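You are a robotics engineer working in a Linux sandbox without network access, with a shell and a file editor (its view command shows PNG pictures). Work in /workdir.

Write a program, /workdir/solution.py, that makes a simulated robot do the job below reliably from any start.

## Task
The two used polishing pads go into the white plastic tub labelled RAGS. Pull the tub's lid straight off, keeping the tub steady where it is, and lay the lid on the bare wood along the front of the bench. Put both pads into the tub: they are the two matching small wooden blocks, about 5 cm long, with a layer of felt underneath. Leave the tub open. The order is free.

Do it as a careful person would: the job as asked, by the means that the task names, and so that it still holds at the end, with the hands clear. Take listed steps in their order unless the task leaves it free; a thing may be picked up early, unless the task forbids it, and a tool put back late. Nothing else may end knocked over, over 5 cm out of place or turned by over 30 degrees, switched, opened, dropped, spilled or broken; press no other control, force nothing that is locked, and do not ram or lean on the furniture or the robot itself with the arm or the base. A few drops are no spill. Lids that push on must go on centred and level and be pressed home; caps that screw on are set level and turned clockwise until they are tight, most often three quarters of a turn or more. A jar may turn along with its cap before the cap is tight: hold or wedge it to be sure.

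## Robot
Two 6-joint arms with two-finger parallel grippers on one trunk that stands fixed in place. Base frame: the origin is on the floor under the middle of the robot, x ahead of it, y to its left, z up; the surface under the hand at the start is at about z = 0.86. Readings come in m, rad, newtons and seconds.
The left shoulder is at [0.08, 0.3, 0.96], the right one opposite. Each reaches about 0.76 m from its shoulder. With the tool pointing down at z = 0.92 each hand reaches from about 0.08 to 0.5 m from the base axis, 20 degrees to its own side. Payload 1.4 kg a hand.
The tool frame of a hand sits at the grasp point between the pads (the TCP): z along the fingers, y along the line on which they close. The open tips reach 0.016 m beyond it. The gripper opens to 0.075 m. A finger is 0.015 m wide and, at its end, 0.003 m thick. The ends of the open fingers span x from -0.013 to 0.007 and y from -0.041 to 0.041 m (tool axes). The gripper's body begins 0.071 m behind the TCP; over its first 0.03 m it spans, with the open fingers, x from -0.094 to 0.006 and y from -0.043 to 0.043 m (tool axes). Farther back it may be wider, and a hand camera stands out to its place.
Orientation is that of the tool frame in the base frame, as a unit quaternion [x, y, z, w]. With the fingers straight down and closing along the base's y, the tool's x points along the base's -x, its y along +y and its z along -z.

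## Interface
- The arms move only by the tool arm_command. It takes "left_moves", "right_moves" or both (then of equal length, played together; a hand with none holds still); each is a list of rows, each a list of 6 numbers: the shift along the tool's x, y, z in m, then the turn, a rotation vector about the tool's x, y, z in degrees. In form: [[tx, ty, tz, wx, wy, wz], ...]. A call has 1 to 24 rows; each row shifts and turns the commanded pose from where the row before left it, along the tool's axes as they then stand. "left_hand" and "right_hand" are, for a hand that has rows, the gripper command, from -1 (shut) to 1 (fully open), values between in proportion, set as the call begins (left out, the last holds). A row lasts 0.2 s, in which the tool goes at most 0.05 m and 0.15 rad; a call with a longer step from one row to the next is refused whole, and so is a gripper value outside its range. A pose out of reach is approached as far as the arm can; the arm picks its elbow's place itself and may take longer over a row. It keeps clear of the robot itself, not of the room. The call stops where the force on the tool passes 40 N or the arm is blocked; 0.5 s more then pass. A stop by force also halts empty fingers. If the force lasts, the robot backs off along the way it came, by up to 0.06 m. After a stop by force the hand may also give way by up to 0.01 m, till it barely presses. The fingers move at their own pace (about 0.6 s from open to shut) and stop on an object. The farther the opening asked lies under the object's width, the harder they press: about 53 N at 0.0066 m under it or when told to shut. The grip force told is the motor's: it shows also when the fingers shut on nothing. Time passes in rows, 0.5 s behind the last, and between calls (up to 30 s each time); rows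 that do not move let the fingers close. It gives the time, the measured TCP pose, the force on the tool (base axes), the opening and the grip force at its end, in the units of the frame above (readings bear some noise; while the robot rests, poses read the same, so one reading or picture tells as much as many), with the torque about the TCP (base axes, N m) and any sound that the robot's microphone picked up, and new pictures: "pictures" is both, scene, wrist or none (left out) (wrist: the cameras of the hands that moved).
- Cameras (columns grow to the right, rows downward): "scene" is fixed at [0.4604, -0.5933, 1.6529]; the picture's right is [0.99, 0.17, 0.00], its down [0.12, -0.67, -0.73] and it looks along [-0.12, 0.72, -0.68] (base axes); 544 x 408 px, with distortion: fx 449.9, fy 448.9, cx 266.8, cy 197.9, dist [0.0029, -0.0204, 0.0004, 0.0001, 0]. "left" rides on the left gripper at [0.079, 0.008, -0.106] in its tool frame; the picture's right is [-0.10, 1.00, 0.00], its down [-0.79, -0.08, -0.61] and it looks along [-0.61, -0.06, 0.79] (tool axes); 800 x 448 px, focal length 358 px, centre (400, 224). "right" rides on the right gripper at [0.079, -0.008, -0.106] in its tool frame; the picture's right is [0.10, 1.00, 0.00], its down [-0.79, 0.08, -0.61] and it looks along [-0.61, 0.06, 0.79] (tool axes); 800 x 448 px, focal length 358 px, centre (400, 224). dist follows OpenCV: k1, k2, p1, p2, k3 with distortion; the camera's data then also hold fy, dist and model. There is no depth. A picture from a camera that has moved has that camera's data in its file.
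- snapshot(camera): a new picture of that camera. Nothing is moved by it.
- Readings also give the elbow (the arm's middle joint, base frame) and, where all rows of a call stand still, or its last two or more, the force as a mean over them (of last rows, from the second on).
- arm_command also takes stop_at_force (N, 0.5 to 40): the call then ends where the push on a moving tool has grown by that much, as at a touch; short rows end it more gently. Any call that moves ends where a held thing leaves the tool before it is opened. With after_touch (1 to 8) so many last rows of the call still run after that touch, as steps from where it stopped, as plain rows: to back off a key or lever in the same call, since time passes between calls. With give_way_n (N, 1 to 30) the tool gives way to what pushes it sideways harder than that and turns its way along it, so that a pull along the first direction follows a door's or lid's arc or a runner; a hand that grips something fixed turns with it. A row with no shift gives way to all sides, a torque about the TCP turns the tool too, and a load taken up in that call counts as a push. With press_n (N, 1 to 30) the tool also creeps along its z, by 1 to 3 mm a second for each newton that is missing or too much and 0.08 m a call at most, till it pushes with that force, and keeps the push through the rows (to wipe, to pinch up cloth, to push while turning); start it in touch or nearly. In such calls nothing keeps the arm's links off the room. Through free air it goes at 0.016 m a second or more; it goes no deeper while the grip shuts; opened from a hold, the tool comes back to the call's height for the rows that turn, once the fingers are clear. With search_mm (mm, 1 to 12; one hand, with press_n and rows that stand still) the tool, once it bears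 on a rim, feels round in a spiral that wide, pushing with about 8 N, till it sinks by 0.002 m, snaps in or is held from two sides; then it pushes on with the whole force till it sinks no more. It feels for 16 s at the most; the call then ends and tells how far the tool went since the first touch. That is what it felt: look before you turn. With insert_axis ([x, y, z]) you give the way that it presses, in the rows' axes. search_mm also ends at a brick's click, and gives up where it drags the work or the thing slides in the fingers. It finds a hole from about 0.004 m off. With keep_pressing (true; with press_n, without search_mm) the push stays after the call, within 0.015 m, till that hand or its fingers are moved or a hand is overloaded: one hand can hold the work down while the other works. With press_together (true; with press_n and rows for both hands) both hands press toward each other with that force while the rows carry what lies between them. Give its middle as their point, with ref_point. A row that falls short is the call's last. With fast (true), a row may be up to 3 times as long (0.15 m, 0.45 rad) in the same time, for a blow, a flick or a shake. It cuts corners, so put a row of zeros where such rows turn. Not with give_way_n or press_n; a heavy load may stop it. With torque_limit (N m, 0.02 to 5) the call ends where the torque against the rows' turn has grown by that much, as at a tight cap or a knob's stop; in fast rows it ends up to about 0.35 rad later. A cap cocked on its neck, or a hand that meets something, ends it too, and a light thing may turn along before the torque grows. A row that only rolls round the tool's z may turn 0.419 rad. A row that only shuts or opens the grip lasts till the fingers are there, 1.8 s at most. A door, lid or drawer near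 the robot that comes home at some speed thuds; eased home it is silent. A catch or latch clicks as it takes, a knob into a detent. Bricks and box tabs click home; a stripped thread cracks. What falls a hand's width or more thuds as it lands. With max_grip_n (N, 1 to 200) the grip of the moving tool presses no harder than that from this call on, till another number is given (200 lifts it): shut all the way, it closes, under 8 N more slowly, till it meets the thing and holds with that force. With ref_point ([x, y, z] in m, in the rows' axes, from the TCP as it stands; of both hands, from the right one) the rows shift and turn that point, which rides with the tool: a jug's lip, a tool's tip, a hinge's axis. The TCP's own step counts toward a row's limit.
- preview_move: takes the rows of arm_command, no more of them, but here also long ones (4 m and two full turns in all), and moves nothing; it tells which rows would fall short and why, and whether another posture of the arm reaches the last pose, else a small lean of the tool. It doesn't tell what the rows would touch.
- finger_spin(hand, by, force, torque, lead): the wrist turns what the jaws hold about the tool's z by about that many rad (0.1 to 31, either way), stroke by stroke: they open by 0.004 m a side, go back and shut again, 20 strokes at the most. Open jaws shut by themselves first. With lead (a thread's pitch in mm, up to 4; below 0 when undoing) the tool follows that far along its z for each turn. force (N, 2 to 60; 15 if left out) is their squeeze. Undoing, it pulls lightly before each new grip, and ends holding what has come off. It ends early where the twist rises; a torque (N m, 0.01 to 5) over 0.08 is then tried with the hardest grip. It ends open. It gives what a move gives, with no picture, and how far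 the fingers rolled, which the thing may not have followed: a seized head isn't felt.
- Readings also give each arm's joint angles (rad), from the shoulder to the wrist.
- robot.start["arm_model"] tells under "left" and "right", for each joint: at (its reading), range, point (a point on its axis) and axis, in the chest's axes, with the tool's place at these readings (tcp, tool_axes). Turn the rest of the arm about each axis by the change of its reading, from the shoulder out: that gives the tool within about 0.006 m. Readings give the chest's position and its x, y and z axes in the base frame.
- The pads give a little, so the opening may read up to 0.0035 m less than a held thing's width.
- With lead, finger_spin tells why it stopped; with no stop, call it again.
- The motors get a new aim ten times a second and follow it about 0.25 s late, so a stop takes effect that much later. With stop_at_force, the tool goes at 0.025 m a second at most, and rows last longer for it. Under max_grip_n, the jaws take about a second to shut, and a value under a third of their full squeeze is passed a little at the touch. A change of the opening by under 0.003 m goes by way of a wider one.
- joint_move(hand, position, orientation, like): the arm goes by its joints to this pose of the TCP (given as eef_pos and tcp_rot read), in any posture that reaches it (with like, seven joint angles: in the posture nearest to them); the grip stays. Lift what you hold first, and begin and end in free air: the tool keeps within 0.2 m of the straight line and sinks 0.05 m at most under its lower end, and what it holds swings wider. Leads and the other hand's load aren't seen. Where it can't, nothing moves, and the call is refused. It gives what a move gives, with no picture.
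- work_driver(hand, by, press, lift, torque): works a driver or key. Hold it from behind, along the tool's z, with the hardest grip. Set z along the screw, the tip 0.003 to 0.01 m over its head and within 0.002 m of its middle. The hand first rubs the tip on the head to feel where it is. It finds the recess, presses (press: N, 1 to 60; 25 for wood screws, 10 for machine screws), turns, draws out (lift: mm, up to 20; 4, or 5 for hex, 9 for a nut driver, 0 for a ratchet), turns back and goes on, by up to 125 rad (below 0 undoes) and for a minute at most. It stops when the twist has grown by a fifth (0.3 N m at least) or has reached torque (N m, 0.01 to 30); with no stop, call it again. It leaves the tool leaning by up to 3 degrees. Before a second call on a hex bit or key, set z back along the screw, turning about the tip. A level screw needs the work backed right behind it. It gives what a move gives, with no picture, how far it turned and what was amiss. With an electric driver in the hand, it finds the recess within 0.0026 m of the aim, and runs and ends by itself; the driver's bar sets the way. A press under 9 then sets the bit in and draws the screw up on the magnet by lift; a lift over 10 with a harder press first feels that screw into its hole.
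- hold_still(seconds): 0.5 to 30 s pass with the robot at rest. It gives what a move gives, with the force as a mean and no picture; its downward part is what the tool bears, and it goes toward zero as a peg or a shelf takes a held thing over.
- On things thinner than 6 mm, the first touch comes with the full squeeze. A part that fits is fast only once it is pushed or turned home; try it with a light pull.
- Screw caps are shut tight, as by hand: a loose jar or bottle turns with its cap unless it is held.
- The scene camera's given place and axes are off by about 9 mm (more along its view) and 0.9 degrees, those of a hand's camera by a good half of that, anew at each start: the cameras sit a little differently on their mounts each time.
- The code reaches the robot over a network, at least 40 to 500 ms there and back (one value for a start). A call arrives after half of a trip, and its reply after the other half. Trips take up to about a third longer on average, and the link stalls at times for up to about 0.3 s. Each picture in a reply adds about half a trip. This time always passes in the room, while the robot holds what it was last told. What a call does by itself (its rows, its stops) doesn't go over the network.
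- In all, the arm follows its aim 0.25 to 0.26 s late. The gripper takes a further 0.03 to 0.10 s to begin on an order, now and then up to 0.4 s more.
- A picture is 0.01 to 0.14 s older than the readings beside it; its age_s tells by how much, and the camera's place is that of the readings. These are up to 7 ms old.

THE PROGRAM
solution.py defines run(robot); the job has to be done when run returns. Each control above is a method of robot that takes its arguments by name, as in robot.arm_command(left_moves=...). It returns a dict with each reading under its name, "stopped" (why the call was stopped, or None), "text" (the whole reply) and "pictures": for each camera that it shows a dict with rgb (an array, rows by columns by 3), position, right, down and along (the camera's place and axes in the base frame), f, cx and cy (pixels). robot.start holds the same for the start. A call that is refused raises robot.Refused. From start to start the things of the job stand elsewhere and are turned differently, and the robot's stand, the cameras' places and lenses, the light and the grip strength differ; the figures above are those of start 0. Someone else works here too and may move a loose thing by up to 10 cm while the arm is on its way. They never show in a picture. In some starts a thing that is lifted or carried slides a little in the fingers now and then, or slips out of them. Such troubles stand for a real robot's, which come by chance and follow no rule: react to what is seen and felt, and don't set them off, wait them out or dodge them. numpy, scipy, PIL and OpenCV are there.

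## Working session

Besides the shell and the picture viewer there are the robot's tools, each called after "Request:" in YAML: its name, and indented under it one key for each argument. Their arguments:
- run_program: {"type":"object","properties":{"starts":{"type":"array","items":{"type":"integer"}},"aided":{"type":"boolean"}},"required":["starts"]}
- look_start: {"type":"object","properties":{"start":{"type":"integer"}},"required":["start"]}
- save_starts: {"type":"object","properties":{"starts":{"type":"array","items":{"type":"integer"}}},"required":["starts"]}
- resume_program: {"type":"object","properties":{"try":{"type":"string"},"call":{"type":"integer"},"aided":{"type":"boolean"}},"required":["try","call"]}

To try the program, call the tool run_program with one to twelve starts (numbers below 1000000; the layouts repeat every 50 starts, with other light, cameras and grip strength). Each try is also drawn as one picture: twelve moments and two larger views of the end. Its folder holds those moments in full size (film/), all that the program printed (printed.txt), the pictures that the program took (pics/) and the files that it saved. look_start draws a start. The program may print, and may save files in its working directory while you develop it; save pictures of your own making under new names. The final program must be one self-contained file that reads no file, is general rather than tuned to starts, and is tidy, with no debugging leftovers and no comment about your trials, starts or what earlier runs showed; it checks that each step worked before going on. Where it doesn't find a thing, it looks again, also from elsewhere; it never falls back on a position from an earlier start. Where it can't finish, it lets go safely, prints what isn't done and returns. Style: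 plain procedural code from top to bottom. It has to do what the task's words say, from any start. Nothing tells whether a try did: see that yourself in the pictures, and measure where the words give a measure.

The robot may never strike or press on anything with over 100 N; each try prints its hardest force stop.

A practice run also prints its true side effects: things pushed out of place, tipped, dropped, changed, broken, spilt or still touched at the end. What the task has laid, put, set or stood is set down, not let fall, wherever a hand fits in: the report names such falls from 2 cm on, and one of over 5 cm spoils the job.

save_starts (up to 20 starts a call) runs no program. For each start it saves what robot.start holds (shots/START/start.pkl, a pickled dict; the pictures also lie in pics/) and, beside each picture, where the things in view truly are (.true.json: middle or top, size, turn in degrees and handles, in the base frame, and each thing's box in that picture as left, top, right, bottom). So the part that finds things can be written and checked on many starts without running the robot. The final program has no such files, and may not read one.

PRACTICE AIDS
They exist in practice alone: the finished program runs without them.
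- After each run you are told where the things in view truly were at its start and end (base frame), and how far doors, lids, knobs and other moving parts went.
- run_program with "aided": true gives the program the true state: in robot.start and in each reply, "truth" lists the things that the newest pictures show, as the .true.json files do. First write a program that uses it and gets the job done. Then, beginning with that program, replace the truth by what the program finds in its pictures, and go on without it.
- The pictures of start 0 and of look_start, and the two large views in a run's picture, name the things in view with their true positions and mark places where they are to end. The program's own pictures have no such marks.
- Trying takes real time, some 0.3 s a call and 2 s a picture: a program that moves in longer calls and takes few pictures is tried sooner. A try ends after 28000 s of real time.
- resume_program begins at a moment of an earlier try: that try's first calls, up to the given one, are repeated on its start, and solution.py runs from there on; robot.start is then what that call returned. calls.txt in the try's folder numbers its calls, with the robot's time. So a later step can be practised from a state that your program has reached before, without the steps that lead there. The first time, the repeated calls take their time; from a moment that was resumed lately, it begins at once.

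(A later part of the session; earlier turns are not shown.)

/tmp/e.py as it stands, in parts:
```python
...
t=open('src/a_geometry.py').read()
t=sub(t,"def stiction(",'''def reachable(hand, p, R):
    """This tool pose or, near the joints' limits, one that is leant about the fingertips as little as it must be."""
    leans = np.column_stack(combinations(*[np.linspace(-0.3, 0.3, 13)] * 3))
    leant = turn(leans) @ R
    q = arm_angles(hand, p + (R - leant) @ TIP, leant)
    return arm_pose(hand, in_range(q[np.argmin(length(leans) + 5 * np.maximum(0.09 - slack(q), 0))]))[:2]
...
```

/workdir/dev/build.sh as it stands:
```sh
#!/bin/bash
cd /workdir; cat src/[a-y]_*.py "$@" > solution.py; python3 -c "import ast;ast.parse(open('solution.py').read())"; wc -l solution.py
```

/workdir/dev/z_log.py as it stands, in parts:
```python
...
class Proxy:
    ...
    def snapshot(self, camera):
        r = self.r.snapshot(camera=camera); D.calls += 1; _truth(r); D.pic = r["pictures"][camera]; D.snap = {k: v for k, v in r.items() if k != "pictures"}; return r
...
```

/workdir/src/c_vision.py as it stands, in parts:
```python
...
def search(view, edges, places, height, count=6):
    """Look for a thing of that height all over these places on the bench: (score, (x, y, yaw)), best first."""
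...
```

Request:
run_program:
  starts: [30,31,32,33,34,35,36,37,38,39]
  aided: false

```text
start 30: the program ran to its end; ended at 218 s after 110 calls; force stops 0; side effects: none; picture: runs/067_start30/film.png
truly, at the start (base frame, m): white tub middle [0.455, 0.147, 0.935], turned 76.0 degrees; felt oil pad middle [0.456, -0.092, 0.874], turned -20.0 degrees; felt wax pad middle [0.412, -0.252, 0.874], turned 151.0 degrees; white tub lid middle [0.455, 0.147, 1.014], turned 76.0 degrees; sanding block middle [0.665, 0.27, 0.878], turned -2.0 degrees; oil dish middle [0.645, 0.18, 0.874], turned -90.0 degrees; practice fingerboard middle [0.695, 0.465, 0.875], turned -90.0 degrees
truly, at the end (base frame, m): white tub middle [0.455, 0.15, 0.935], turned 76.0 degrees; bench front strip top [0.455, -0.65, 0.86], turned -90.0 degrees; white tub lid middle [0.458, -0.389, 0.863], turned -1.0 degrees
truly, parts that move: low E tuning key turns from 0 (shut) to 360 (open) degrees: -0 at the start, -0 to -0 on the way, -0 at the end; A tuning key turns from 0 (shut) to 360 (open) degrees: -0 at the start, -0 to -0 on the way, -0 at the end; D tuning key turns from 0 (shut) to 360 (open) degrees: -0 at the start, -0 to -0 on the way, -0 at the end; pickup selector switch turns from -22 (shut) to 22 (open) degrees: -0 at the start, -0 to -0 on the way, -0 at the end; high E tuning key turns from 0 (shut) to 360 (open) degrees: 0 at the start, 0 to 0 on the way, 0 at the end
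Setback: the right camera does not show the pad where it was expected.

start 31: the program ran to its end; ended at 201 s after 105 calls; force stops 0; side effects: none; picture: runs/067_start31/film.png
truly, at the start (base frame, m): white tub middle [0.511, 0.144, 0.935], turned 122.0 degrees; felt oil pad middle [0.519, -0.284, 0.874], turned 30.0 degrees; felt wax pad middle [0.553, -0.049, 0.874], turned 162.0 degrees; white tub lid middle [0.511, 0.144, 1.014], turned 122.0 degrees; guitar bridge middle [0.695, -0.215, 0.869], turned -10.0 degrees; first new fret middle [0.667, 0.465, 0.894], slid to 0.0 (shut 0.0, open 0.002); sanding block middle [0.715, 0.27, 0.878], turned -2.0 degrees; oil dish middle [0.695, 0.18, 0.874], turned -90.0 degrees; second new fret middle [0.701, 0.465, 0.894], slid to 0.0 (shut 0.0, open 0.002); steel screw dish middle [0.695, -0.115, 0.872], turned -90.0 degrees; green buffing compound bar middle [0.753, -0.268, 0.871], turned -84.0 degrees; practice fingerboard middle [0.745, 0.465, 0.875], turned -90.0 degrees; bone nut blank middle [0.735, 0.095, 0.866], turned -82.0 degrees; fret hammer middle [0.775, 0.375, 0.87], turned 0.0 degrees; old toothbrush middle [0.765, -0.12, 0.871], turned -88.0 degrees; D tuning key middle [0.799, 0.165, 0.905], turned to -0.0 degrees (shut 0.0, open 360.0)
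truly, at the end (base frame, m): white tub middle [0.515, 0.147, 0.935], turned 122.0 degrees; bench front strip top [0.505, -0.65, 0.86], turned -90.0 degrees; felt oil pad middle [0.494, 0.139, 0.89], turned -71.0 degrees; felt wax pad middle [0.509, 0.166, 0.88], turned 152.0 degrees; white tub lid middle [0.507, -0.436, 0.863], turned 76.0 degrees
truly, parts that move: first new fret slides from 0 (shut) to 2 (open) mm: 0 at the start, 0 to 0 on the way, 0 at the end; second new fret slides from 0 (shut) to 2 (open) mm: 0 at the start, 0 to 0 on the way, 0 at the end; D tuning key turns from 0 (shut) to 360 (open) degrees: -0 at the start, -0 to -0 on the way, -0 at the end; low E tuning key turns from 0 (shut) to 360 (open) degrees: -0 at the start, -0 to -0 on the way, -0 at the end; A tuning key turns from 0 (shut) to 360 (open) degrees: -0 at the start, -0 to -0 on the way, -0 at the end; high E tuning key turns from 0 (shut) to 360 (open) degrees: 0 at the start, 0 to 0 on the way, 0 at the end; pickup selector switch turns from -22 (shut) to 22 (open) degrees: -0 at the start, -0 to -0 on the way, -0 at the end; third new fret slides from 0 (shut) to 2 (open) mm: 0 at the start, 0 to 0 on the way, 0 at the end

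start 32: the program ran to its end; ended at 228 s after 121 calls; force stops 0; side effects: none; picture: runs/067_start32/film.png
truly, at the start (base frame, m): white tub middle [0.54, 0.14, 0.935], turned 146.0 degrees; felt oil pad middle [0.533, -0.1, 0.874], turned -165.0 degrees; felt wax pad middle [0.421, -0.174, 0.874], turned 167.0 degrees; white tub lid middle [0.54, 0.14, 1.014], turned 146.0 degrees; guitar bridge middle [0.695, -0.215, 0.869], turned -10.0 degrees; sanding block middle [0.715, 0.27, 0.878], turned -2.0 degrees; oil dish middle [0.695, 0.18, 0.874], turned -90.0 degrees; second new fret middle [0.701, 0.465, 0.894], slid to 0.0 (shut 0.0, open 0.002); steel screw dish middle [0.695, -0.115, 0.872], turned -90.0 degrees; green buffing compound bar middle [0.753, -0.268, 0.871], turned -84.0 degrees; third new fret middle [0.733, 0.465, 0.894], slid to 0.0 (shut 0.0, open 0.002); practice fingerboard middle [0.745, 0.465, 0.875], turned -90.0 degrees; bone nut blank middle [0.735, 0.095, 0.866], turned -82.0 degrees; fret hammer middle [0.775, 0.375, 0.87], turned 0.0 degrees; old toothbrush middle [0.765, -0.12, 0.871], turned -88.0 degrees; D tuning key middle [0.799, 0.165, 0.905], turned to -0.0 degrees (shut 0.0, open 360.0)
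truly, at the end (base frame, m): white tub middle [0.552, 0.144, 0.935], turned 120.0 degrees; bench front strip top [0.505, -0.65, 0.86], turned -90.0 degrees; felt oil pad middle [0.543, 0.154, 0.906], turned -146.0 degrees; white tub lid middle [0.502, 0.35, 0.863], turned 113.0 degrees
truly, parts that move: second new fret slides from 0 (shut) to 2 (open) mm: 0 at the start, 0 to 0 on the way, 0 at the end; third new fret slides from 0 (shut) to 2 (open) mm: 0 at the start, 0 to 0 on the way, 0 at the end; D tuning key turns from 0 (shut) to 360 (open) degrees: -0 at the start, -0 to -0 on the way, -0 at the end; first new fret slides from 0 (shut) to 2 (open) mm: 0 at the start, 0 to 0 on the way, 0 at the end; low E tuning key turns from 0 (shut) to 360 (open) degrees: -0 at the start, -0 to -0 on the way, -0 at the end; A tuning key turns from 0 (shut) to 360 (open) degrees: -0 at the start, -0 to -0 on the way, -0 at the end; G tuning key turns from 0 (shut) to 360 (open) degrees: 0 at the start, 0 to 0 on the way, 0 at the end; B tuning key turns from 0 (shut) to 360 (open) degrees: 0 at the start, 0 to 0 on the way, 0 at the end
Setback: the fingers are sliding on the tub's walls.

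start 33: the program ran to its end; ended at 183 s after 96 calls; force stops 0; side effects: none; picture: runs/067_start33/film.png
truly, at the start (base frame, m): white tub middle [0.506, 0.122, 0.935], turned -131.0 degrees; bench front strip top [0.505, -0.65, 0.86], turned -90.0 degrees; felt oil pad middle [0.555, -0.107, 0.874], turned -104.0 degrees; felt wax pad middle [0.432, -0.154, 0.874], turned 136.0 degrees; white tub lid middle [0.506, 0.122, 1.014], turned -131.0 degrees; guitar bridge middle [0.695, -0.215, 0.869], turned -10.0 degrees; steel screw dish middle [0.695, -0.115, 0.872], turned -90.0 degrees; pickup screw middle [0.699, -0.118, 0.869], turned -109.0 degrees; green buffing compound bar middle [0.753, -0.268, 0.871], turned -84.0 degrees; pickup selector switch middle [0.75, -0.384, 0.967], turned to -0.0 degrees (shut -22.0, open 22.0); practice fingerboard middle [0.745, 0.465, 0.875], turned -90.0 degrees; old toothbrush middle [0.765, -0.12, 0.871], turned -88.0 degrees
truly, at the end (base frame, m): white tub middle [0.507, 0.125, 0.935], turned -130.0 degrees; bench front strip top [0.505, -0.65, 0.86], turned -90.0 degrees; white tub lid middle [0.507, -0.292, 0.863], turned 180.0 degrees
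truly, parts that move: pickup selector switch turns from -22 (shut) to 22 (open) degrees: -0 at the start, -0 to -0 on the way, -0 at the end; first new fret slides from 0 (shut) to 2 (open) mm: 0 at the start, 0 to 0 on the way, 0 at the end; second new fret slides from 0 (shut) to 2 (open) mm: 0 at the start, 0 to 0 on the way, 0 at the end; D tuning key turns from 0 (shut) to 360 (open) degrees: -0 at the start, -0 to -0 on the way, -0 at the end; A tuning key turns from 0 (shut) to 360 (open) degrees: -0 at the start, -0 to -0 on the way, -0 at the end; low E tuning key turns from 0 (shut) to 360 (open) degrees: -0 at the start, -0 to -0 on the way, -0 at the end

start 34: the program ran to its end; ended at 195 s after 101 calls; force stops 0; side effects: none; picture: runs/067_start34/film.png
truly, at the start (base frame, m): white tub middle [0.506, 0.094, 0.935], turned 111.0 degrees; felt oil pad middle [0.547, -0.096, 0.874], turned -139.0 degrees; felt wax pad middle [0.5, -0.182, 0.874], turned 88.0 degrees; white tub lid middle [0.506, 0.094, 1.014], turned 111.0 degrees; first new fret middle [0.667, 0.465, 0.894], slid to 0.0 (shut 0.0, open 0.002); sanding block middle [0.715, 0.27, 0.878], turned -2.0 degrees; oil dish middle [0.695, 0.18, 0.874], turned -90.0 degrees; pickup screw middle [0.688, -0.115, 0.869], turned -77.0 degrees; steel screw dish middle [0.695, -0.115, 0.872], turned -90.0 degrees; practice fingerboard middle [0.745, 0.465, 0.875], turned -90.0 degrees; bone nut blank middle [0.735, 0.095, 0.866], turned -82.0 degrees; fret hammer middle [0.775, 0.375, 0.87], turned 0.0 degrees; old toothbrush middle [0.765, -0.12, 0.871], turned -88.0 degrees; D tuning key middle [0.799, 0.165, 0.905], turned to -0.0 degrees (shut 0.0, open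 360.0); A tuning key middle [0.799, 0.13, 0.914], turned to -0.0 degrees (shut 0.0, open 360.0)
truly, at the end (base frame, m): white tub middle [0.514, 0.093, 0.935], turned 115.0 degrees; bench front strip top [0.505, -0.65, 0.86], turned -90.0 degrees; white tub lid middle [0.511, -0.333, 0.863], turned 1.0 degrees
truly, parts that move: first new fret slides from 0 (shut) to 2 (open) mm: 0 at the start, 0 to 0 on the way, 0 at the end; D tuning key turns from 0 (shut) to 360 (open) degrees: -0 at the start, -0 to -0 on the way, -0 at the end; A tuning key turns from 0 (shut) to 360 (open) degrees: -0 at the start, -0 to -0 on the way, -0 at the end; low E tuning key turns from 0 (shut) to 360 (open) degrees: -0 at the start, -0 to -0 on the way, -0 at the end; pickup selector switch turns from -22 (shut) to 22 (open) degrees: -0 at the start, -0 to -0 on the way, -0 at the end; high E tuning key turns from 0 (shut) to 360 (open) degrees: 0 at the start, 0 to 0 on the way, 0 at the end

start 35: the program ran to its end; ended at 240 s after 112 calls; force stops 0; side effects: none; picture: runs/067_start35/film.png
truly, at the start (base frame, m): white tub middle [0.535, 0.128, 0.935], turned 14.0 degrees; felt oil pad middle [0.446, -0.111, 0.874], turned 115.0 degrees; felt wax pad middle [0.407, -0.205, 0.874], turned -30.0 degrees; white tub lid middle [0.535, 0.128, 1.014], turned 14.0 degrees; oil dish middle [0.695, 0.23, 0.874], turned -90.0 degrees; sanding block middle [0.715, 0.32, 0.878], turned -2.0 degrees; practice fingerboard middle [0.745, 0.515, 0.875], turned -90.0 degrees
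truly, at the end (base frame, m): white tub middle [0.544, 0.132, 0.935], turned 14.0 degrees; bench front strip top [0.505, -0.6, 0.86], turned -90.0 degrees; felt oil pad middle [0.551, 0.138, 0.88], turned 55.0 degrees; white tub lid middle [0.514, -0.378, 0.863], turned -89.0 degrees
truly, parts that move: low E tuning key turns from 0 (shut) to 360 (open) degrees: -0 at the start, -0 to -0 on the way, -0 at the end; A tuning key turns from 0 (shut) to 360 (open) degrees: -0 at the start, -0 to -0 on the way, -0 at the end; D tuning key turns from 0 (shut) to 360 (open) degrees: -0 at the start, -0 to -0 on the way, -0 at the end; pickup selector switch turns from -22 (shut) to 22 (open) degrees: -0 at the start, -0 to -0 on the way, -0 at the end; first new fret slides from 0 (shut) to 2 (open) mm: 0 at the start, 0 to 0 on the way, 0 at the end
Setback: the left camera does not show the pad where it was expected.

start 36: the program ran to its end; ended at 207 s after 107 calls; force stops 0; side effects: none; picture: runs/067_start36/film.png
truly, at the start (base frame, m): white tub middle [0.514, 0.146, 0.935], turned -15.0 degrees; felt oil pad middle [0.586, -0.193, 0.874], turned -119.0 degrees; felt wax pad middle [0.425, 0.005, 0.874], turned -45.0 degrees; white tub lid middle [0.514, 0.146, 1.014], turned -15.0 degrees; oil dish middle [0.695, 0.23, 0.874], turned -90.0 degrees; sanding block middle [0.715, 0.32, 0.878], turned -2.0 degrees; guitar bridge middle [0.695, -0.165, 0.869], turned -10.0 degrees; pickup selector switch middle [0.75, -0.334, 0.967], turned to -0.0 degrees (shut -22.0, open 22.0); green buffing compound bar middle [0.753, -0.218, 0.871], turned -84.0 degrees; bone nut blank middle [0.735, 0.145, 0.866], turned -82.0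 degrees; steel screw dish middle [0.695, -0.065, 0.872], turned -90.0 degrees; practice fingerboard middle [0.745, 0.515, 0.875], turned -90.0 degrees; D tuning key middle [0.799, 0.215, 0.905], turned to -0.0 degrees (shut 0.0, open 360.0); A tuning key middle [0.799, 0.18, 0.914], turned to -0.0 degrees (shut 0.0, open 360.0); low E tuning key middle [0.799, 0.145, 0.922], turned to -0.0 degrees (shut 0.0, open 360.0); old toothbrush middle [0.765, -0.07, 0.871], turned -88.0 degrees
truly, at the end (base frame, m): white tub middle [0.517, 0.152, 0.935], turned -15.0 degrees; bench front strip top [0.505, -0.6, 0.86], turned -90.0 degrees; felt oil pad middle [0.546, 0.131, 0.88], turned -130.0 degrees; felt wax pad middle [0.491, 0.142, 0.88], turned -31.0 degrees; white tub lid middle [0.508, -0.337, 0.863], turned -90.0 degrees
truly, parts that move: pickup selector switch turns from -22 (shut) to 22 (open) degrees: -0 at the start, -0 to -0 on the way, -0 at the end; D tuning key turns from 0 (shut) to 360 (open) degrees: -0 at the start, -0 to -0 on the way, -0 at the end; A tuning key turns from 0 (shut) to 360 (open) degrees: -0 at the start, -0 to -0 on the way, -0 at the end; low E tuning key turns from 0 (shut) to 360 (open) degrees: -0 at the start, -0 to -0 on the way, -0 at the end; first new fret slides from 0 (shut) to 2 (open) mm: 0 at the start, 0 to 0 on the way, 0 at the end; bass thumbwheel turns from 0 (shut) to 360 (open) degrees: 0 at the start, 0 to 0 on the way, 0 at the end; second new fret slides from 0 (shut) to 2 (open) mm: 0 at the start, 0 to 0 on the way, 0 at the end; third new fret slides from 0 (shut) to 2 (open) mm: 0 at the start, 0 to 0 on the way, 0 at the end
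Setback: the right camera does not show the pad where it was expected.

start 37: the program ran to its end; ended at 192 s after 99 calls; force stops 0; side effects: none; picture: runs/067_start37/film.png
truly, at the start (base frame, m): white tub middle [0.544, 0.194, 0.935], turned 75.0 degrees; felt oil pad middle [0.585, -0.14, 0.874], turned -140.0 degrees; felt wax pad middle [0.451, -0.057, 0.874], turned 164.0 degrees; white tub lid middle [0.544, 0.194, 1.014], turned 75.0 degrees; guitar bridge middle [0.695, -0.215, 0.869], turned -10.0 degrees; pickup screw middle [0.688, -0.115, 0.869], turned -77.0 degrees; steel screw dish middle [0.695, -0.115, 0.872], turned -90.0 degrees; pickup screw middle [0.699, -0.118, 0.869], turned -109.0 degrees; green buffing compound bar middle [0.753, -0.268, 0.871], turned -84.0 degrees; old toothbrush middle [0.765, -0.12, 0.871], turned -88.0 degrees
truly, at the end (base frame, m): white tub middle [0.546, 0.2, 0.935], turned 77.0 degrees; bench front strip top [0.505, -0.65, 0.86], turned -90.0 degrees; felt wax pad middle [0.567, 0.211, 0.897], turned -87.0 degrees; white tub lid middle [0.497, -0.272, 0.863], turned 69.0 degrees; first new fret middle [0.667, 0.465, 0.894], slid to 0.0 (shut 0.0, open 0.002)
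truly, parts that move: low E tuning key turns from 0 (shut) to 360 (open) degrees: -0 at the start, -0 to -0 on the way, -0 at the end; A tuning key turns from 0 (shut) to 360 (open) degrees: -0 at the start, -0 to -0 on the way, -0 at the end; D tuning key turns from 0 (shut) to 360 (open) degrees: -0 at the start, -0 to -0 on the way, -0 at the end; pickup selector switch turns from -22 (shut) to 22 (open) degrees: -0 at the start, -0 to -0 on the way, -0 at the end; first new fret slides from 0 (shut) to 2 (open) mm: 0 at the start, 0 to 0 on the way, 0 at the end; second new fret slides from 0 (shut) to 2 (open) mm: 0 at the start, 0 to 0 on the way, 0 at the end; third new fret slides from 0 (shut) to 2 (open) mm: 0 at the start, 0 to 0 on the way, 0 at the end

start 38: the program ran to its end; ended at 202 s after 100 calls; force stops 0; side effects: none; picture: runs/067_start38/film.png
truly, at the start (base frame, m): white tub middle [0.528, 0.119, 0.935], turned -20.0 degrees; felt oil pad middle [0.545, -0.146, 0.874], turned -130.0 degrees; felt wax pad middle [0.427, -0.099, 0.874], turned 128.0 degrees; white tub lid middle [0.528, 0.119, 1.014], turned -20.0 degrees; guitar bridge middle [0.695, -0.265, 0.869], turned -10.0 degrees; pickup screw middle [0.688, -0.165, 0.869], turned -77.0 degrees; steel screw dish middle [0.695, -0.165, 0.872], turned -90.0 degrees; pickup screw middle [0.699, -0.168, 0.869], turned -109.0 degrees; green buffing compound bar middle [0.753, -0.318, 0.871], turned -84.0 degrees; old toothbrush middle [0.765, -0.17, 0.871], turned -88.0 degrees
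truly, at the end (base frame, m): white tub middle [0.533, 0.126, 0.935], turned -18.0 degrees; bench front strip top [0.505, -0.7, 0.86], turned -90.0 degrees; felt wax pad middle [0.513, 0.152, 0.89], turned -123.0 degrees; white tub lid middle [0.501, -0.315, 0.863], turned -90.0 degrees; first new fret middle [0.667, 0.415, 0.894], slid to 0.0 (shut 0.0, open 0.002)
truly, parts that move: first new fret slides from 0 (shut) to 2 (open) mm: 0 at the start, 0 to 0 on the way, 0 at the end; A tuning key turns from 0 (shut) to 360 (open) degrees: -0 at the start, -0 to -0 on the way, -0 at the end; D tuning key turns from 0 (shut) to 360 (open) degrees: -0 at the start, -0 to -0 on the way, -0 at the end; low E tuning key turns from 0 (shut) to 360 (open) degrees: -0 at the start, -0 to -0 on the way, -0 at the end; pickup selector switch turns from -22 (shut) to 22 (open) degrees: -0 at the start, -0 to -0 on the way, -0 at the end; second new fret slides from 0 (shut) to 2 (open) mm: 0 at the start, 0 to 0 on the way, 0 at the end; third new fret slides from 0 (shut) to 2 (open) mm: 0 at the start, 0 to 0 on the way, 0 at the end

start 39: the program ran to its end; ended at 470 s after 241 calls; force stops 0; side effects: none; picture: runs/067_start39/film.png
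truly, at the start (base frame, m): white tub middle [0.53, 0.003, 0.935], turned 5.0 degrees; felt oil pad middle [0.482, -0.105, 0.874], turned -14.0 degrees; felt wax pad middle [0.442, -0.244, 0.874], turned 15.0 degrees; sanding block middle [0.715, 0.27, 0.878], turned -2.0 degrees; oil dish middle [0.695, 0.18, 0.874], turned -90.0 degrees; white tub lid middle [0.53, 0.003, 1.014], turned 5.0 degrees; practice fingerboard middle [0.745, 0.465, 0.875], turned -90.0 degrees; bone nut blank middle [0.735, 0.095, 0.866], turned -82.0 degrees; guitar bridge middle [0.695, -0.215, 0.869], turned -10.0 degrees; fret hammer middle [0.775, 0.375, 0.87], turned 0.0 degrees; D tuning key middle [0.799, 0.165, 0.905], turned to -0.0 degrees (shut 0.0, open 360.0); steel screw dish middle [0.695, -0.115, 0.872], turned -90.0 degrees; A tuning key middle [0.799, 0.13, 0.914], turned to -0.0 degrees (shut 0.0, open 360.0)
truly, at the end (base frame, m): white tub middle [0.537, 0.001, 0.935], turned 8.0 degrees; bench front strip top [0.505, -0.65, 0.86], turned -90.0 degrees; white tub lid middle [0.508, 0.201, 0.863], turned 93.0 degrees
truly, parts that move: D tuning key turns from 0 (shut) to 360 (open) degrees: -0 at the start, -0 to -0 on the way, -0 at the end; A tuning key turns from 0 (shut) to 360 (open) degrees: -0 at the start, -0 to -0 on the way, -0 at the end; low E tuning key turns from 0 (shut) to 360 (open) degrees: -0 at the start, -0 to -0 on the way, -0 at the end; first new fret slides from 0 (shut) to 2 (open) mm: 0 at the start, 0 to 0 on the way, 0 at the end; third new fret slides from 0 (shut) to 2 (open) mm: 0 at the start, 0 to 0 on the way, 0 at the end; pickup selector switch turns from -22 (shut) to 22 (open) degrees: -0 at the start, -0 to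 -0 on the way, -0 at the end; high E tuning key turns from 0 (shut) to 360 (open) degrees: 0 at the start, 0 to 0 on the way, 0 at the end; B tuning key turns from 0 (shut) to 360 (open) degrees: 0 at the start, 0 to 0 on the way, 0 at the end
Setback: stopped in row 3 (left hand): the held thing left the tool; the commanded pose is now the measured one.
Setback: the left hand did not get hold of the lid.
Setback: the left hand did not get hold of the lid.
```

```bash
cd /workdir; ls runs/067_start30 runs/067_start30/film; python3 - <<'EOF'
from PIL import Image, ImageDraw
import glob
ims=[]
for n in range(30,40):
    im=Image.open(f'runs/067_start{n}/film.png').convert('RGB').crop((50,600,590,1000)).resize((432,320))
    ImageDraw.Draw(im).text((6,6),str(n),fill=(255,255,0)); ims.append(im)
M=Image.new('RGB',(432*4,320*3))
for i,im in enumerate(ims): M.paste(im,(432*(i%4),320*(i//4)))
M.save('m.png')
EOF
```

```text
runs/067_start30:
calls.txt
film
film.png
pics
printed.txt
solution.py

runs/067_start30/film:
00_0s.png
01_8s.png
02_33s.png
03_50s.png
04_67s.png
05_85s.png
06_102s.png
07_119s.png
08_139s.png
09_161s.png
10_191s.png
11_218s.png
```

View /workdir/m.png

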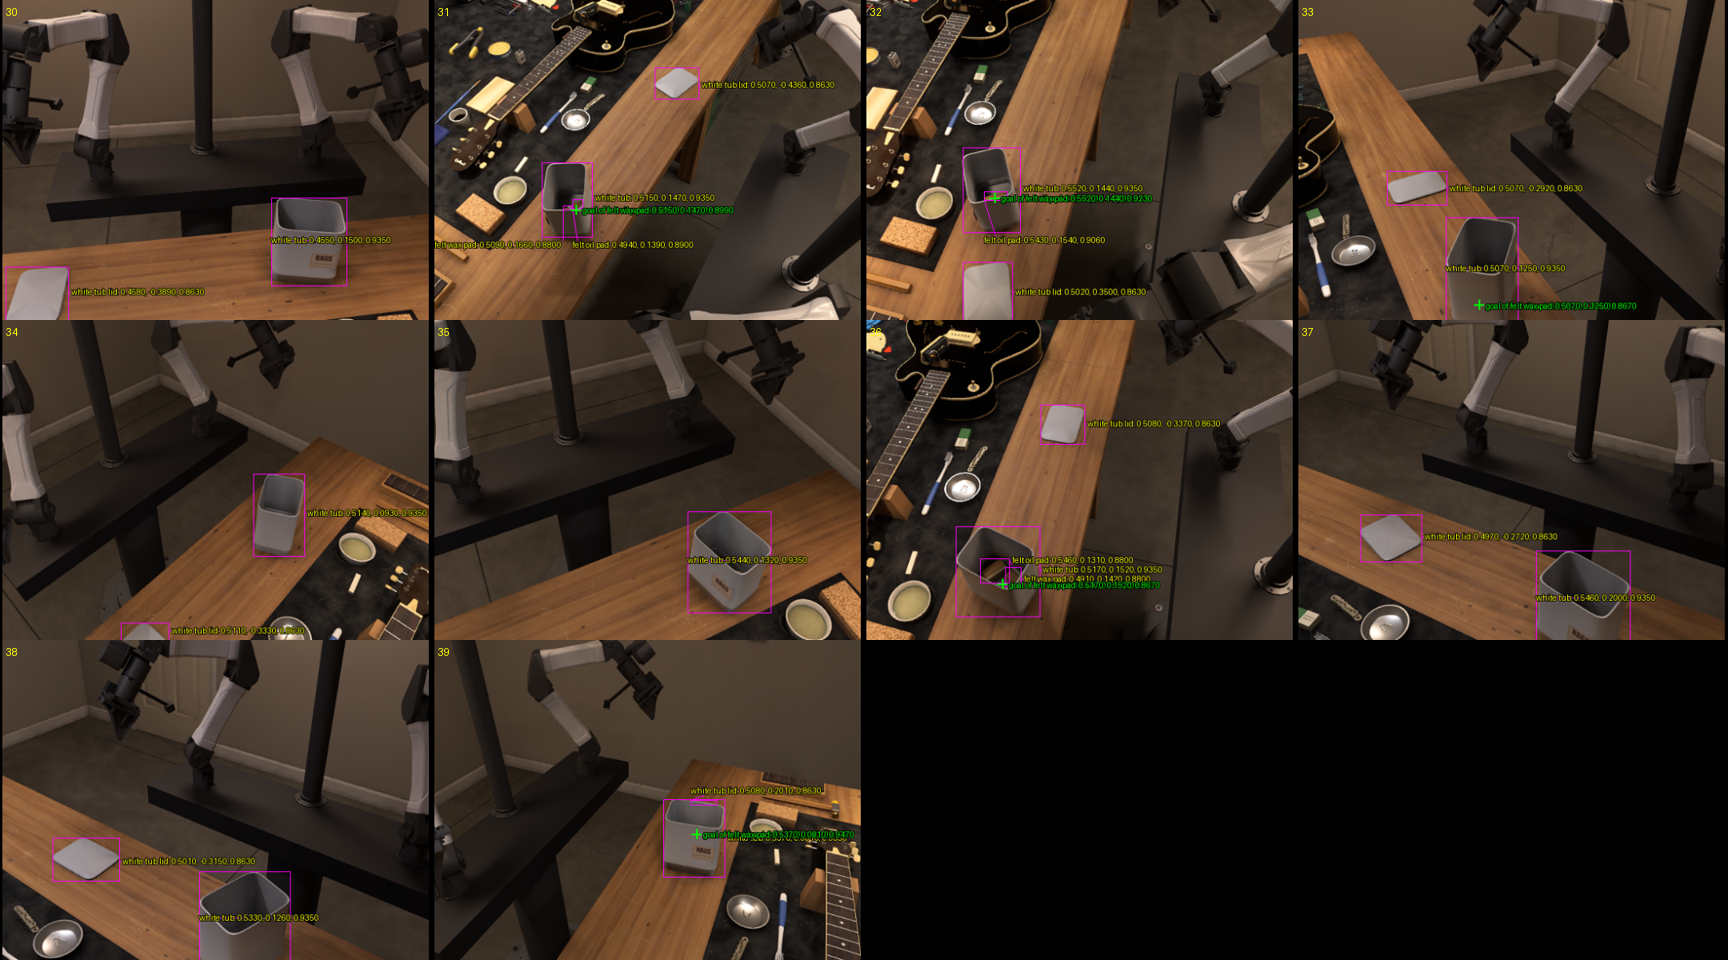

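View /workdir/runs/067_start32/film.png

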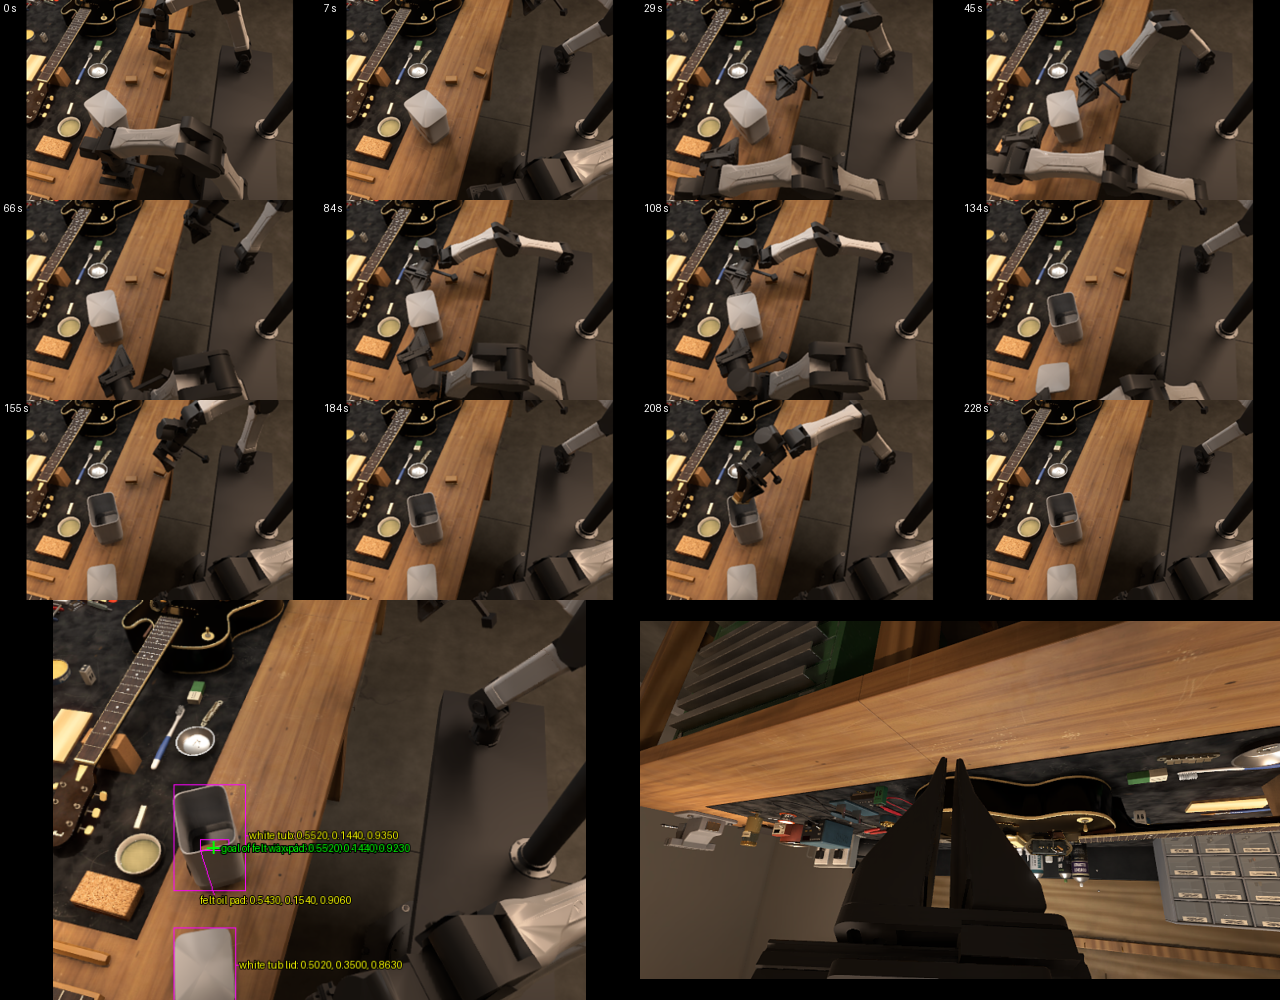

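```bash
cd /workdir; dev/build.sh dev/z_log.py; sed -n 1,400p runs/067_start32/calls.txt | cut -c1-140 | sed -n 12,28p; sed -n 60,225p src/a_geometry.py | grep -n -A14 "def stiction\|def joint_torques\|def finger_points\|def attitude"
```

```text
1669 solution.py
12 28.1 s arm_command
13 29.1 s arm_command
14 29.1 s snapshot
15 29.8 s snapshot
16 33.7 s arm_command
17 34.7 s arm_command
18 35.9 s arm_command
19 37.1 s arm_command
20 38.2 s arm_command
21 40.0 s arm_command
22 41.8 s arm_command
23 43.5 s arm_command
24 45.1 s arm_command
25 46.7 s arm_command
26 50.2 s arm_command
27 55.0 s arm_command
28 55.0 s snapshot
31:def attitude(azimuth, pitch, roll=0.0):
32-    """Tool axes with the fingers toward azimuth, pitch below level; at roll 0 the camera is underneath."""
33-    return spin(2, azimuth) @ spin(1, np.pi / 2 + pitch) @ spin(2, roll)
34-
35-
36-def place(p, R, points):
37-    """Points given in the frames (p, R), in base axes; p and R may be batches."""
38-    return p[..., None, :] + points @ np.swapaxes(R, -1, -2)
39-
40-
41-def on_bench(thing, height=0.0):
42-    """The point above a thing that stands at (x, y, yaw)."""
43-    return np.array([thing[0], thing[1], BENCH]) + np.multiply.outer(height, UP)
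44-
45-
--
101:def stiction(hand, q):
102-    """By how much, in rad, friction holds each joint back; in the shoulder it grows with the arm's reach."""
103-    joints = arm_pose(hand, q)[2]
104-    return np.array([0.004, 0.027 * (length((joints[3] - joints[0])[:2]) + 0.04), 0.0065, 0.0045, 0.0055, 0.004])
105-
106-
107:def joint_torques(hand, q, force):
108-    """The joint torques with which the fingertips exert a force."""
109-    p, R, joints = arm_pose(hand, q)
110-    side = spin(2, q[..., 0])[..., 1]
111-    swing = (R @ spin(2, -q[..., 5]))[..., 0]
112-    axes = np.stack([0 * side + UP, side, side, side, swing, R[..., 2]], -2)
113-    pivots = joints[..., [0, 0, 1, 2, 3, 3], :]
114-    pivots[..., 0, :] = [0.06, 0.3 * SIDE[hand], 0.96]
115-    levers = (p + R @ TIP)[..., None, :] - pivots
116-    return (np.cross(axes, levers) * np.asarray(force)[..., None, :]).sum(-1)
117-
118-
119:def finger_points(opening):
120-    """Points along the edges of both fingers, tip first, in tool axes."""
121-    back = np.array([0.0, 0.012, 0.024, 0.036, 0.052, 0.07, 0.086])
122-    thickness = np.interp(back, [0, 0.028, 0.051, 0.086], [0.003, 0.007, 0.016, 0.027])
123-    flare = np.interp(back, [0, 0.015, 0.037, 0.086], [-0.004, -0.017, -0.031, -0.09])
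124-    edges = [(0 * back + 0.008, thickness), (flare, thickness / 2)]
125-    points = np.array([np.column_stack([x, s * (opening / 2 + y), TIP[2] - back]) for x, y in edges for s in (1, -1)])
126-    return points.transpose(1, 0, 2).reshape(-1, 3)
127-
128-
129-def arm_spheres(hand, q, opening, load=()):
130-    """Centres and radii of spheres that cover the fingers, the hand, its load and the arm."""
131-    p, R, joints = arm_pose(hand, q)
132-    body = [[x, y, -0.086, 0.016] for x in (-0.08, -0.044, -0.008) for y in (-0.03, 0.03)]
133-    body += [[-0.044, 0, -0.125, 0.04], [0.03, 0, -0.12, 0.014], [0.079, 0, -0.112, 0.02]]
```

Request:
run_program:
  starts: [32]
  aided: true

```text
start 32: the program ran to its end; ended at 200 s after 119 calls; force stops 0; side effects: none; picture: runs/068_start32/film.png
truly, at the start (base frame, m): white tub middle [0.54, 0.14, 0.935], turned 146.0 degrees; felt oil pad middle [0.533, -0.1, 0.874], turned -165.0 degrees; felt wax pad middle [0.421, -0.174, 0.874], turned 167.0 degrees; white tub lid middle [0.54, 0.14, 1.014], turned 146.0 degrees; guitar bridge middle [0.695, -0.215, 0.869], turned -10.0 degrees; sanding block middle [0.715, 0.27, 0.878], turned -2.0 degrees; oil dish middle [0.695, 0.18, 0.874], turned -90.0 degrees; second new fret middle [0.701, 0.465, 0.894], slid to 0.0 (shut 0.0, open 0.002); steel screw dish middle [0.695, -0.115, 0.872], turned -90.0 degrees; green buffing compound bar middle [0.753, -0.268, 0.871], turned -84.0 degrees; third new fret middle [0.733, 0.465, 0.894], slid to 0.0 (shut 0.0, open 0.002); practice fingerboard middle [0.745, 0.465, 0.875], turned -90.0 degrees; bone nut blank middle [0.735, 0.095, 0.866], turned -82.0 degrees; fret hammer middle [0.775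, 0.375, 0.87], turned 0.0 degrees; old toothbrush middle [0.765, -0.12, 0.871], turned -88.0 degrees; D tuning key middle [0.799, 0.165, 0.905], turned to -0.0 degrees (shut 0.0, open 360.0)
truly, at the end (base frame, m): white tub middle [0.548, 0.15, 0.935], turned 145.0 degrees; bench front strip top [0.505, -0.65, 0.86], turned -90.0 degrees; felt wax pad middle [0.564, 0.128, 0.878], turned 175.0 degrees; white tub lid middle [0.511, -0.323, 0.863], turned 87.0 degrees
truly, parts that move: second new fret slides from 0 (shut) to 2 (open) mm: 0 at the start, 0 to 0 on the way, 0 at the end; third new fret slides from 0 (shut) to 2 (open) mm: 0 at the start, 0 to 0 on the way, 0 at the end; D tuning key turns from 0 (shut) to 360 (open) degrees: -0 at the start, -0 to -0 on the way, -0 at the end; first new fret slides from 0 (shut) to 2 (open) mm: 0 at the start, 0 to 0 on the way, 0 at the end; low E tuning key turns from 0 (shut) to 360 (open) degrees: -0 at the start, -0 to -0 on the way, -0 at the end; A tuning key turns from 0 (shut) to 360 (open) degrees: -0 at the start, -0 to -0 on the way, -0 at the end; G tuning key turns from 0 (shut) to 360 (open) degrees: 0 at the start, 0 to 0 on the way, 0 at the end; B tuning key turns from 0 (shut) to 360 (open) degrees: 0 at the start, 0 to 0 on the way, 0 at the end
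Setback: the right camera does not show the pad where it was expected.
```

```bash
cd /workdir; cat > dev/t59.py <<'EOF'
import glob,re,numpy as np
for f in sorted(glob.glob('runs/05[5-9]*/log.txt')+glob.glob('runs/06*/log.txt')):
    L=open(f).read().replace('np.float64','').splitlines()
    for i,l in enumerate(L):
        if ' plan ' in l:
            m=re.findall(r"'(left|right)': \((-?\d+), 'skew', (-?\d+), 'pitch', (\S+), 'roll', (-?\d+), 'shift', (\S+), 'half', (\S+?)\)",l)
            out=[];y=[]
            for k in L[i+1:]:
                if 'after ' in k: y.append(int(re.search(r'tub:\[.*?\]y(-?\d+)',k)[1]))
                if 'after loosen_lid' in k or ' plan ' in k: break
                if ' press ' in k:
                    v={h:np.array([float(x) for x in a.split(',')]) for h,a in re.findall(r"'(\w+)': array\(\[(.*?)\]\)",k)[:2]}
                    s=[]
                    for mm in m:
                        az=np.radians(float(m[0][1])); lat=np.array([-np.sin(az),np.cos(az),0])
                        s.append(f"{v[mm[0]]@lat:.0f}")
                    out.append('/'.join(s)+f"z{v[m[1][0]][2]:.0f}")
                if 'pop' in k: out.append('P')
                if 'SETBACK' in k: out.append('SB')
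            if len(y)>1: print(f.split('/')[1].replace('_start','/'),m[0][0][0],'sk',m[0][2],m[1][2],'p',m[1][3],'r',m[1][4],'sh',m[0][5],'h',m[0][6][3:],'dy',y[-1]-y[0],' '.join(out[:6]))
EOF
python3 dev/t59.py
```

```text
055/26 r sk 0 65 p 0.3 r -1 sh -0.014 h 47 dy -2 2/-4z-5 1/-1z-1 SB
055/26 r sk -25 12 p -0.0 r -1 sh 0.0 h 64 dy 2 0/0z-0 1/0z-0 P 0/0z-0 -0/-0z-0
056/24 r sk 0 73 p 0.2 r -1 sh 0.0 h 64 dy 2 -2/1z-2 -3/1z-3 -1/1z-5 0/1z-4 -1/-0z-2 -2/0z-4
056/8 l sk 5 -48 p -0.0 r 1 sh 0.014 h 47 dy 4 -0/-2z-6 -2/-2z-9 -2/-0z-8 -1/0z-5 -1/-0z-1 -2/-2z-11
056/8 r sk 0 65 p 0.3 r -1 sh 0.0 h 64 dy 1 -1/1z-2 -1/2z-5 P 0/2z-5 0/2z-4
057/50 r sk 0 29 p 0.2 r -1 sh 0.0 h 64 dy 0 1/-0z-1 1/0z-1 P -0/-1z-1 -1/-1z-2
057/51 l sk 10 -30 p -0.0 r 1 sh 0.028 h 47 dy 2 -0/-1z-1 -1/-1z-1 -1/-1z-2 1/-0z-2 -0/-1z-2 -2/-1z-2
057/54 r sk -25 18 p -0.0 r -1 sh 0.011 h 64 dy 0 2/-0z-1 3/1z-1 P 2/0z-1 1/-0z-1
057/63 l sk 10 -24 p -0.0 r 1 sh 0.014 h 47 dy 1 -1/-0z-0 -2/-1z-0 P -1/0z-1 -1/1z-0
057/64 r sk 0 36 p -0.0 r -1 sh 0.0 h 47 dy 0 0/0z0 0/0z-0 P -0/0z-0 -1/-0z0
057/65 r sk 0 35 p 0.2 r -1 sh -0.028 h 47 dy 1 -0/1z-0 -0/1z-0 P -0/0z-1 -0/0z-0
058/57 r sk -5 30 p 0.1 r -1 sh 0.0 h 64 dy -2 2/0z-0 5/1z0 P 3/-0z-0 1/-1z-0
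059/57 r sk -5 30 p 0.1 r -1 sh 0.0 h 64 dy -2 2/0z0 4/0z-0 P 3/-1z0 0/-1z0
060/107 r sk -5 30 p -0.0 r -1 sh 0.0 h 64 dy -2 2/1z-1 4/1z-1 P 3/-1z-1 1/-2z-1
061/52 r sk -10 24 p -0.0 r 1 sh 0.0 h 64 dy -2 2/0z-0 4/1z-1 P 2/-1z-0 0/-2z-0
061/53 l sk 0 -36 p -0.0 r 1 sh 0.0 h 64 dy 1 -0/-1z-0 -0/-1z-0 P 0/-0z-0 1/0z-0
062/56 l sk 0 -36 p -0.0 r 1 sh 0.0 h 47 dy 1 -1/-0z-0 -2/-1z-0 P -1/0z0 1/1z-1
063/55 r sk -5 36 p 0.1 r -1 sh 0.0 h 64 dy -1 0/1z-0 1/1z-1 P 1/-0z-1 -0/-1z-0
063/58 l sk 5 -48 p -0.0 r 1 sh 0.028 h 47 dy 1 -1/-1z-5 -1/-1z-9 P -2/0z-7 -1/1z-7
063/59 r sk 0 45 p 0.3 r -1 sh 0.0 h 64 dy 0 -0/0z-1 -0/0z-6 P -1/-0z-6 -1/-1z-4
063/60 r sk -10 36 p -0.0 r -1 sh 0.0 h 64 dy -5 5/1z-1 11/1z-1 3/-1z-0 SB
063/60 r sk 0 29 p 0.2 r -1 sh 0.0 h 64 dy 1 1/0z-0 3/0z-0 P 2/0z-0 -0/0z-0
063/61 r sk 0 35 p 0.2 r -1 sh 0.0 h 47 dy 0 0/-0z0 0/-0z0 P -1/0z-0 -2/-0z0
063/62 r sk 0 45 p 0.3 r -1 sh 0.0 h 47 dy 1 -0/1z-4 0/0z-6 P -1/0z-5 -1/-0z-0
063/76 r sk -25 12 p -0.0 r -1 sh 0.0 h 64 dy 1 0/-0z-0 0/-0z-0 P 0/-0z-0 -1/-1z-0
064/74 r sk 0 65 p 0.3 r -1 sh 0.0 h 64 dy 1 1/0z-0 0/-0z-7 P 1/-0z-7 0/0z-2
065/66 r sk 0 29 p 0.2 r -1 sh -0.014 h 47 dy 0 0/-0z0 1/0z-0 P 0/-1z-0 0/-0z-1
065/67 r sk 0 40 p 0.3 r -1 sh 0.0 h 47 dy 0 -0/2z-3 0/0z-3 P -0/0z-4 -1/-1z-3
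065/68 r sk 0 45 p 0.3 r -1 sh 0.0 h 64 dy 0 -0/1z-2 -0/2z-5 P -1/1z-5 -0/1z-5
065/69 l sk 5 -30 p 0.1 r 1 sh 0.014 h 47 dy 1 -0/0z0 -1/-0z0 P -1/-0z-0 -1/-0z0
065/70 r sk 0 41 p 0.2 r -1 sh 0.0 h 64 dy -1 0/0z-2 1/1z-6 P -0/-0z-4 -1/-1z-2
065/71 l sk -5 -45 p 0.3 r 1 sh 0.014 h 47 dy -5 1/-1z-2 3/-1z-4 P 4/-1z-4 3/-1z-4
065/72 r sk 0 51 p 0.3 r -1 sh 0.0 h 47 dy 0 0/0z-3 0/1z-5 P -0/1z-4 -1/1z-3
065/72 r sk 0 51 p 0.3 r -1 sh -0.014 h 47 dy -5 0/0z-1 P 3/-0z-2 3/-0z-1 1/-0z-0
065/73 r sk 0 35 p 0.2 r -1 sh -0.006 h 64 dy 0 -0/0z-1 -0/1z-1 P -0/0z-1 -1/0z-1
065/75 l sk 15 -30 p -0.0 r 1 sh 0.006 h 64 dy 2 -0/0z-0 -1/-1z-0 P -1/0z-0 -0/1z-0
065/77 r sk 0 36 p 0.1 r -1 sh 0.0 h 64 dy -1 0/0z-0 0/1z-0 P -1/1z-0 -1/0z0
065/78 r sk -10 18 p -0.0 r 1 sh 0.0 h 47 dy -2 1/0z-1 2/0z-1 P 2/-1z-1 1/-1z-0
065/79 r sk 0 36 p 0.1 r -1 sh 0.0 h 64 dy 0 0/1z-0 1/1z-1 P -1/1z-1 -1/-0z-0
066/104 r sk -25 18 p -0.0 r -1 sh 0.011 h 64 dy -1 3/1z-0 3/1z-0 P 3/1z-0 0/-0z-0
066/108 r sk 0 65 p 0.3 r -1 sh 0.0 h 64 dy 1 1/-0z-2 -0/-0z-8 P 1/1z-9 1/-0z-6
066/110 r sk -5 29 p 0.2 r -1 sh 0.0 h 64 dy 0 1/0z-0 3/1z-1 P 0/-0z-1 -1/-0z-1
066/122 r sk 0 51 p 0.3 r -1 sh 0.0 h 47 dy 0 1/-1z-3 1/0z-5 P 0/0z-5 -1/1z-5
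066/126 r sk -25 12 p -0.0 r -1 sh 0.0 h 64 dy -1 2/0z-0 3/1z-0 P 2/0z-0 0/-0z0
066/72 r sk 0 51 p 0.3 r -1 sh 0.0 h 47 dy 1 1/1z-1 1/1z-4 P -0/1z-4 -2/1z-2
068/32 r sk 0 51 p 0.3 r -1 sh 0.0 h 47 dy 0 -0/-0z-2 0/-0z-4 P -0/-0z-4 -1/-1z-3
```

```bash
cd /workdir; cat > dev/peek2.py <<'EOF'
import numpy as np
from PIL import Image
from scipy.spatial.transform import Rotation
def run(robot):
    for cam in ("scene", "left", "right"):
        r = robot.snapshot(camera=cam)
        Image.fromarray(r["pictures"][cam]["rgb"]).save(f"peek_{cam}.png")
        if cam == "scene":
            print([(t["name"], t["centre"], t["yaw"], t["tilt"]) for t in r["truth"] if "tub" in t["name"]])
    for h in ("left", "right"):
        R = Rotation.from_quat(r[h + "_tcp_rot"]).as_matrix()
        print(h, (np.array(r[h + "_eef_pos"]) + R @ [0.002, 0, 0.0155]).round(4), R[:, 2].round(2), r[h + "_wrist_force"])
EOF
cp dev/peek2.py solution.py
```

```text
(no output)
```

Request:
resume_program:
  try: "067_start32"
  call: 20
  aided: true

```text
start 32: the program crashed; ended at 39 s after 3 calls; force stops 0; side effects: rag tub is still touched; picture: runs/069_start32/film.png
truly, at the start (base frame, m): white tub middle [0.54, 0.14, 0.935], turned 146.0 degrees; felt oil pad middle [0.533, -0.1, 0.874], turned -165.0 degrees; felt wax pad middle [0.421, -0.174, 0.874], turned 167.0 degrees; white tub lid middle [0.54, 0.14, 1.014], turned 146.0 degrees; guitar bridge middle [0.695, -0.215, 0.869], turned -10.0 degrees; sanding block middle [0.715, 0.27, 0.878], turned -2.0 degrees; oil dish middle [0.695, 0.18, 0.874], turned -90.0 degrees; second new fret middle [0.701, 0.465, 0.894], slid to 0.0 (shut 0.0, open 0.002); steel screw dish middle [0.695, -0.115,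 0.872], turned -90.0 degrees; green buffing compound bar middle [0.753, -0.268, 0.871], turned -84.0 degrees; third new fret middle [0.733, 0.465, 0.894], slid to 0.0 (shut 0.0, open 0.002); practice fingerboard middle [0.745, 0.465, 0.875], turned -90.0 degrees; bone nut blank middle [0.735, 0.095, 0.866], turned -82.0 degrees; fret hammer middle [0.775, 0.375, 0.87], turned 0.0 degrees; old toothbrush middle [0.765, -0.12, 0.871], turned -88.0 degrees; D tuning key middle [0.799, 0.165, 0.905], turned to -0.0 degrees (shut 0.0, open 360.0)
truly, at the end (base frame, m): white tub middle [0.55, 0.14, 0.935], turned 129.0 degrees; bench front strip top [0.505, -0.65, 0.86], turned -90.0 degrees; white tub lid middle [0.55, 0.14, 1.014], turned 129.0 degrees; oil dish middle [0.695, 0.18, 0.874], turned -90.0 degrees; sanding block middle [0.715, 0.27, 0.878], turned -2.0 degrees; bone nut blank middle [0.735, 0.095, 0.866], turned -82.0 degrees; D tuning key middle [0.799, 0.165, 0.905], turned to -0.0 degrees (shut 0.0, open 360.0); A tuning key middle [0.799, 0.13, 0.914], turned to -0.0 degrees (shut 0.0, open 360.0); low E tuning key middle [0.799, 0.095, 0.922], turned to -0.0 degrees (shut 0.0, open 360.0); steel screw dish middle [0.695, -0.115, 0.872], turned -90.0 degrees; fret hammer middle [0.775, 0.375, 0.87], turned 0.0 degrees; G tuning key middle [0.899, 0.165, 0.906], turned to 0.0 degrees (shut 0.0, open 360.0); B tuning key middle [0.899, 0.13, 0.914], turned to 0.0 degrees (shut 0.0, open 360.0); high E tuning key middle [0.899, 0.095, 0.922], turned to 0.0 degrees (shut 0.0, open 360.0); second new fret middle [0.701, 0.465, 0.894], slid to 0.0 (shut 0.0, open 0.002); third new fret middle [0.733, 0.465, 0.894], slid to 0.0 (shut 0.0, open 0.002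)
truly, parts that move: second new fret slides from 0 (shut) to 2 (open) mm: 0 at the start, 0 to 0 on the way, 0 at the end; third new fret slides from 0 (shut) to 2 (open) mm: 0 at the start, 0 to 0 on the way, 0 at the end; D tuning key turns from 0 (shut) to 360 (open) degrees: -0 at the start, -0 to -0 on the way, -0 at the end; low E tuning key turns from 0 (shut) to 360 (open) degrees: -0 at the start, -0 to -0 on the way, -0 at the end; A tuning key turns from 0 (shut) to 360 (open) degrees: -0 at the start, -0 to -0 on the way, -0 at the end; G tuning key turns from 0 (shut) to 360 (open) degrees: 0 at the start, 0 to 0 on the way, 0 at the end; B tuning key turns from 0 (shut) to 360 (open) degrees: 0 at the start, 0 to 0 on the way, 0 at the end; high E tuning key turns from 0 (shut) to 360 (open) degrees: 0 at the start, 0 to 0 on the way, 0 at the end
[('white tub', [0.55, 0.14, 0.935], 129.0, 0), ('white tub lid', [0.55, 0.14, 1.014], 129.0, 0)]
Traceback (most recent call last):
  File "solution.py", line 11, in run
    R = Rotation.from_quat(r[h + "_tcp_rot"]).as_matrix()
                           ~^^^^^^^^^^^^^^^^
KeyError: 'left_tcp_rot'
```

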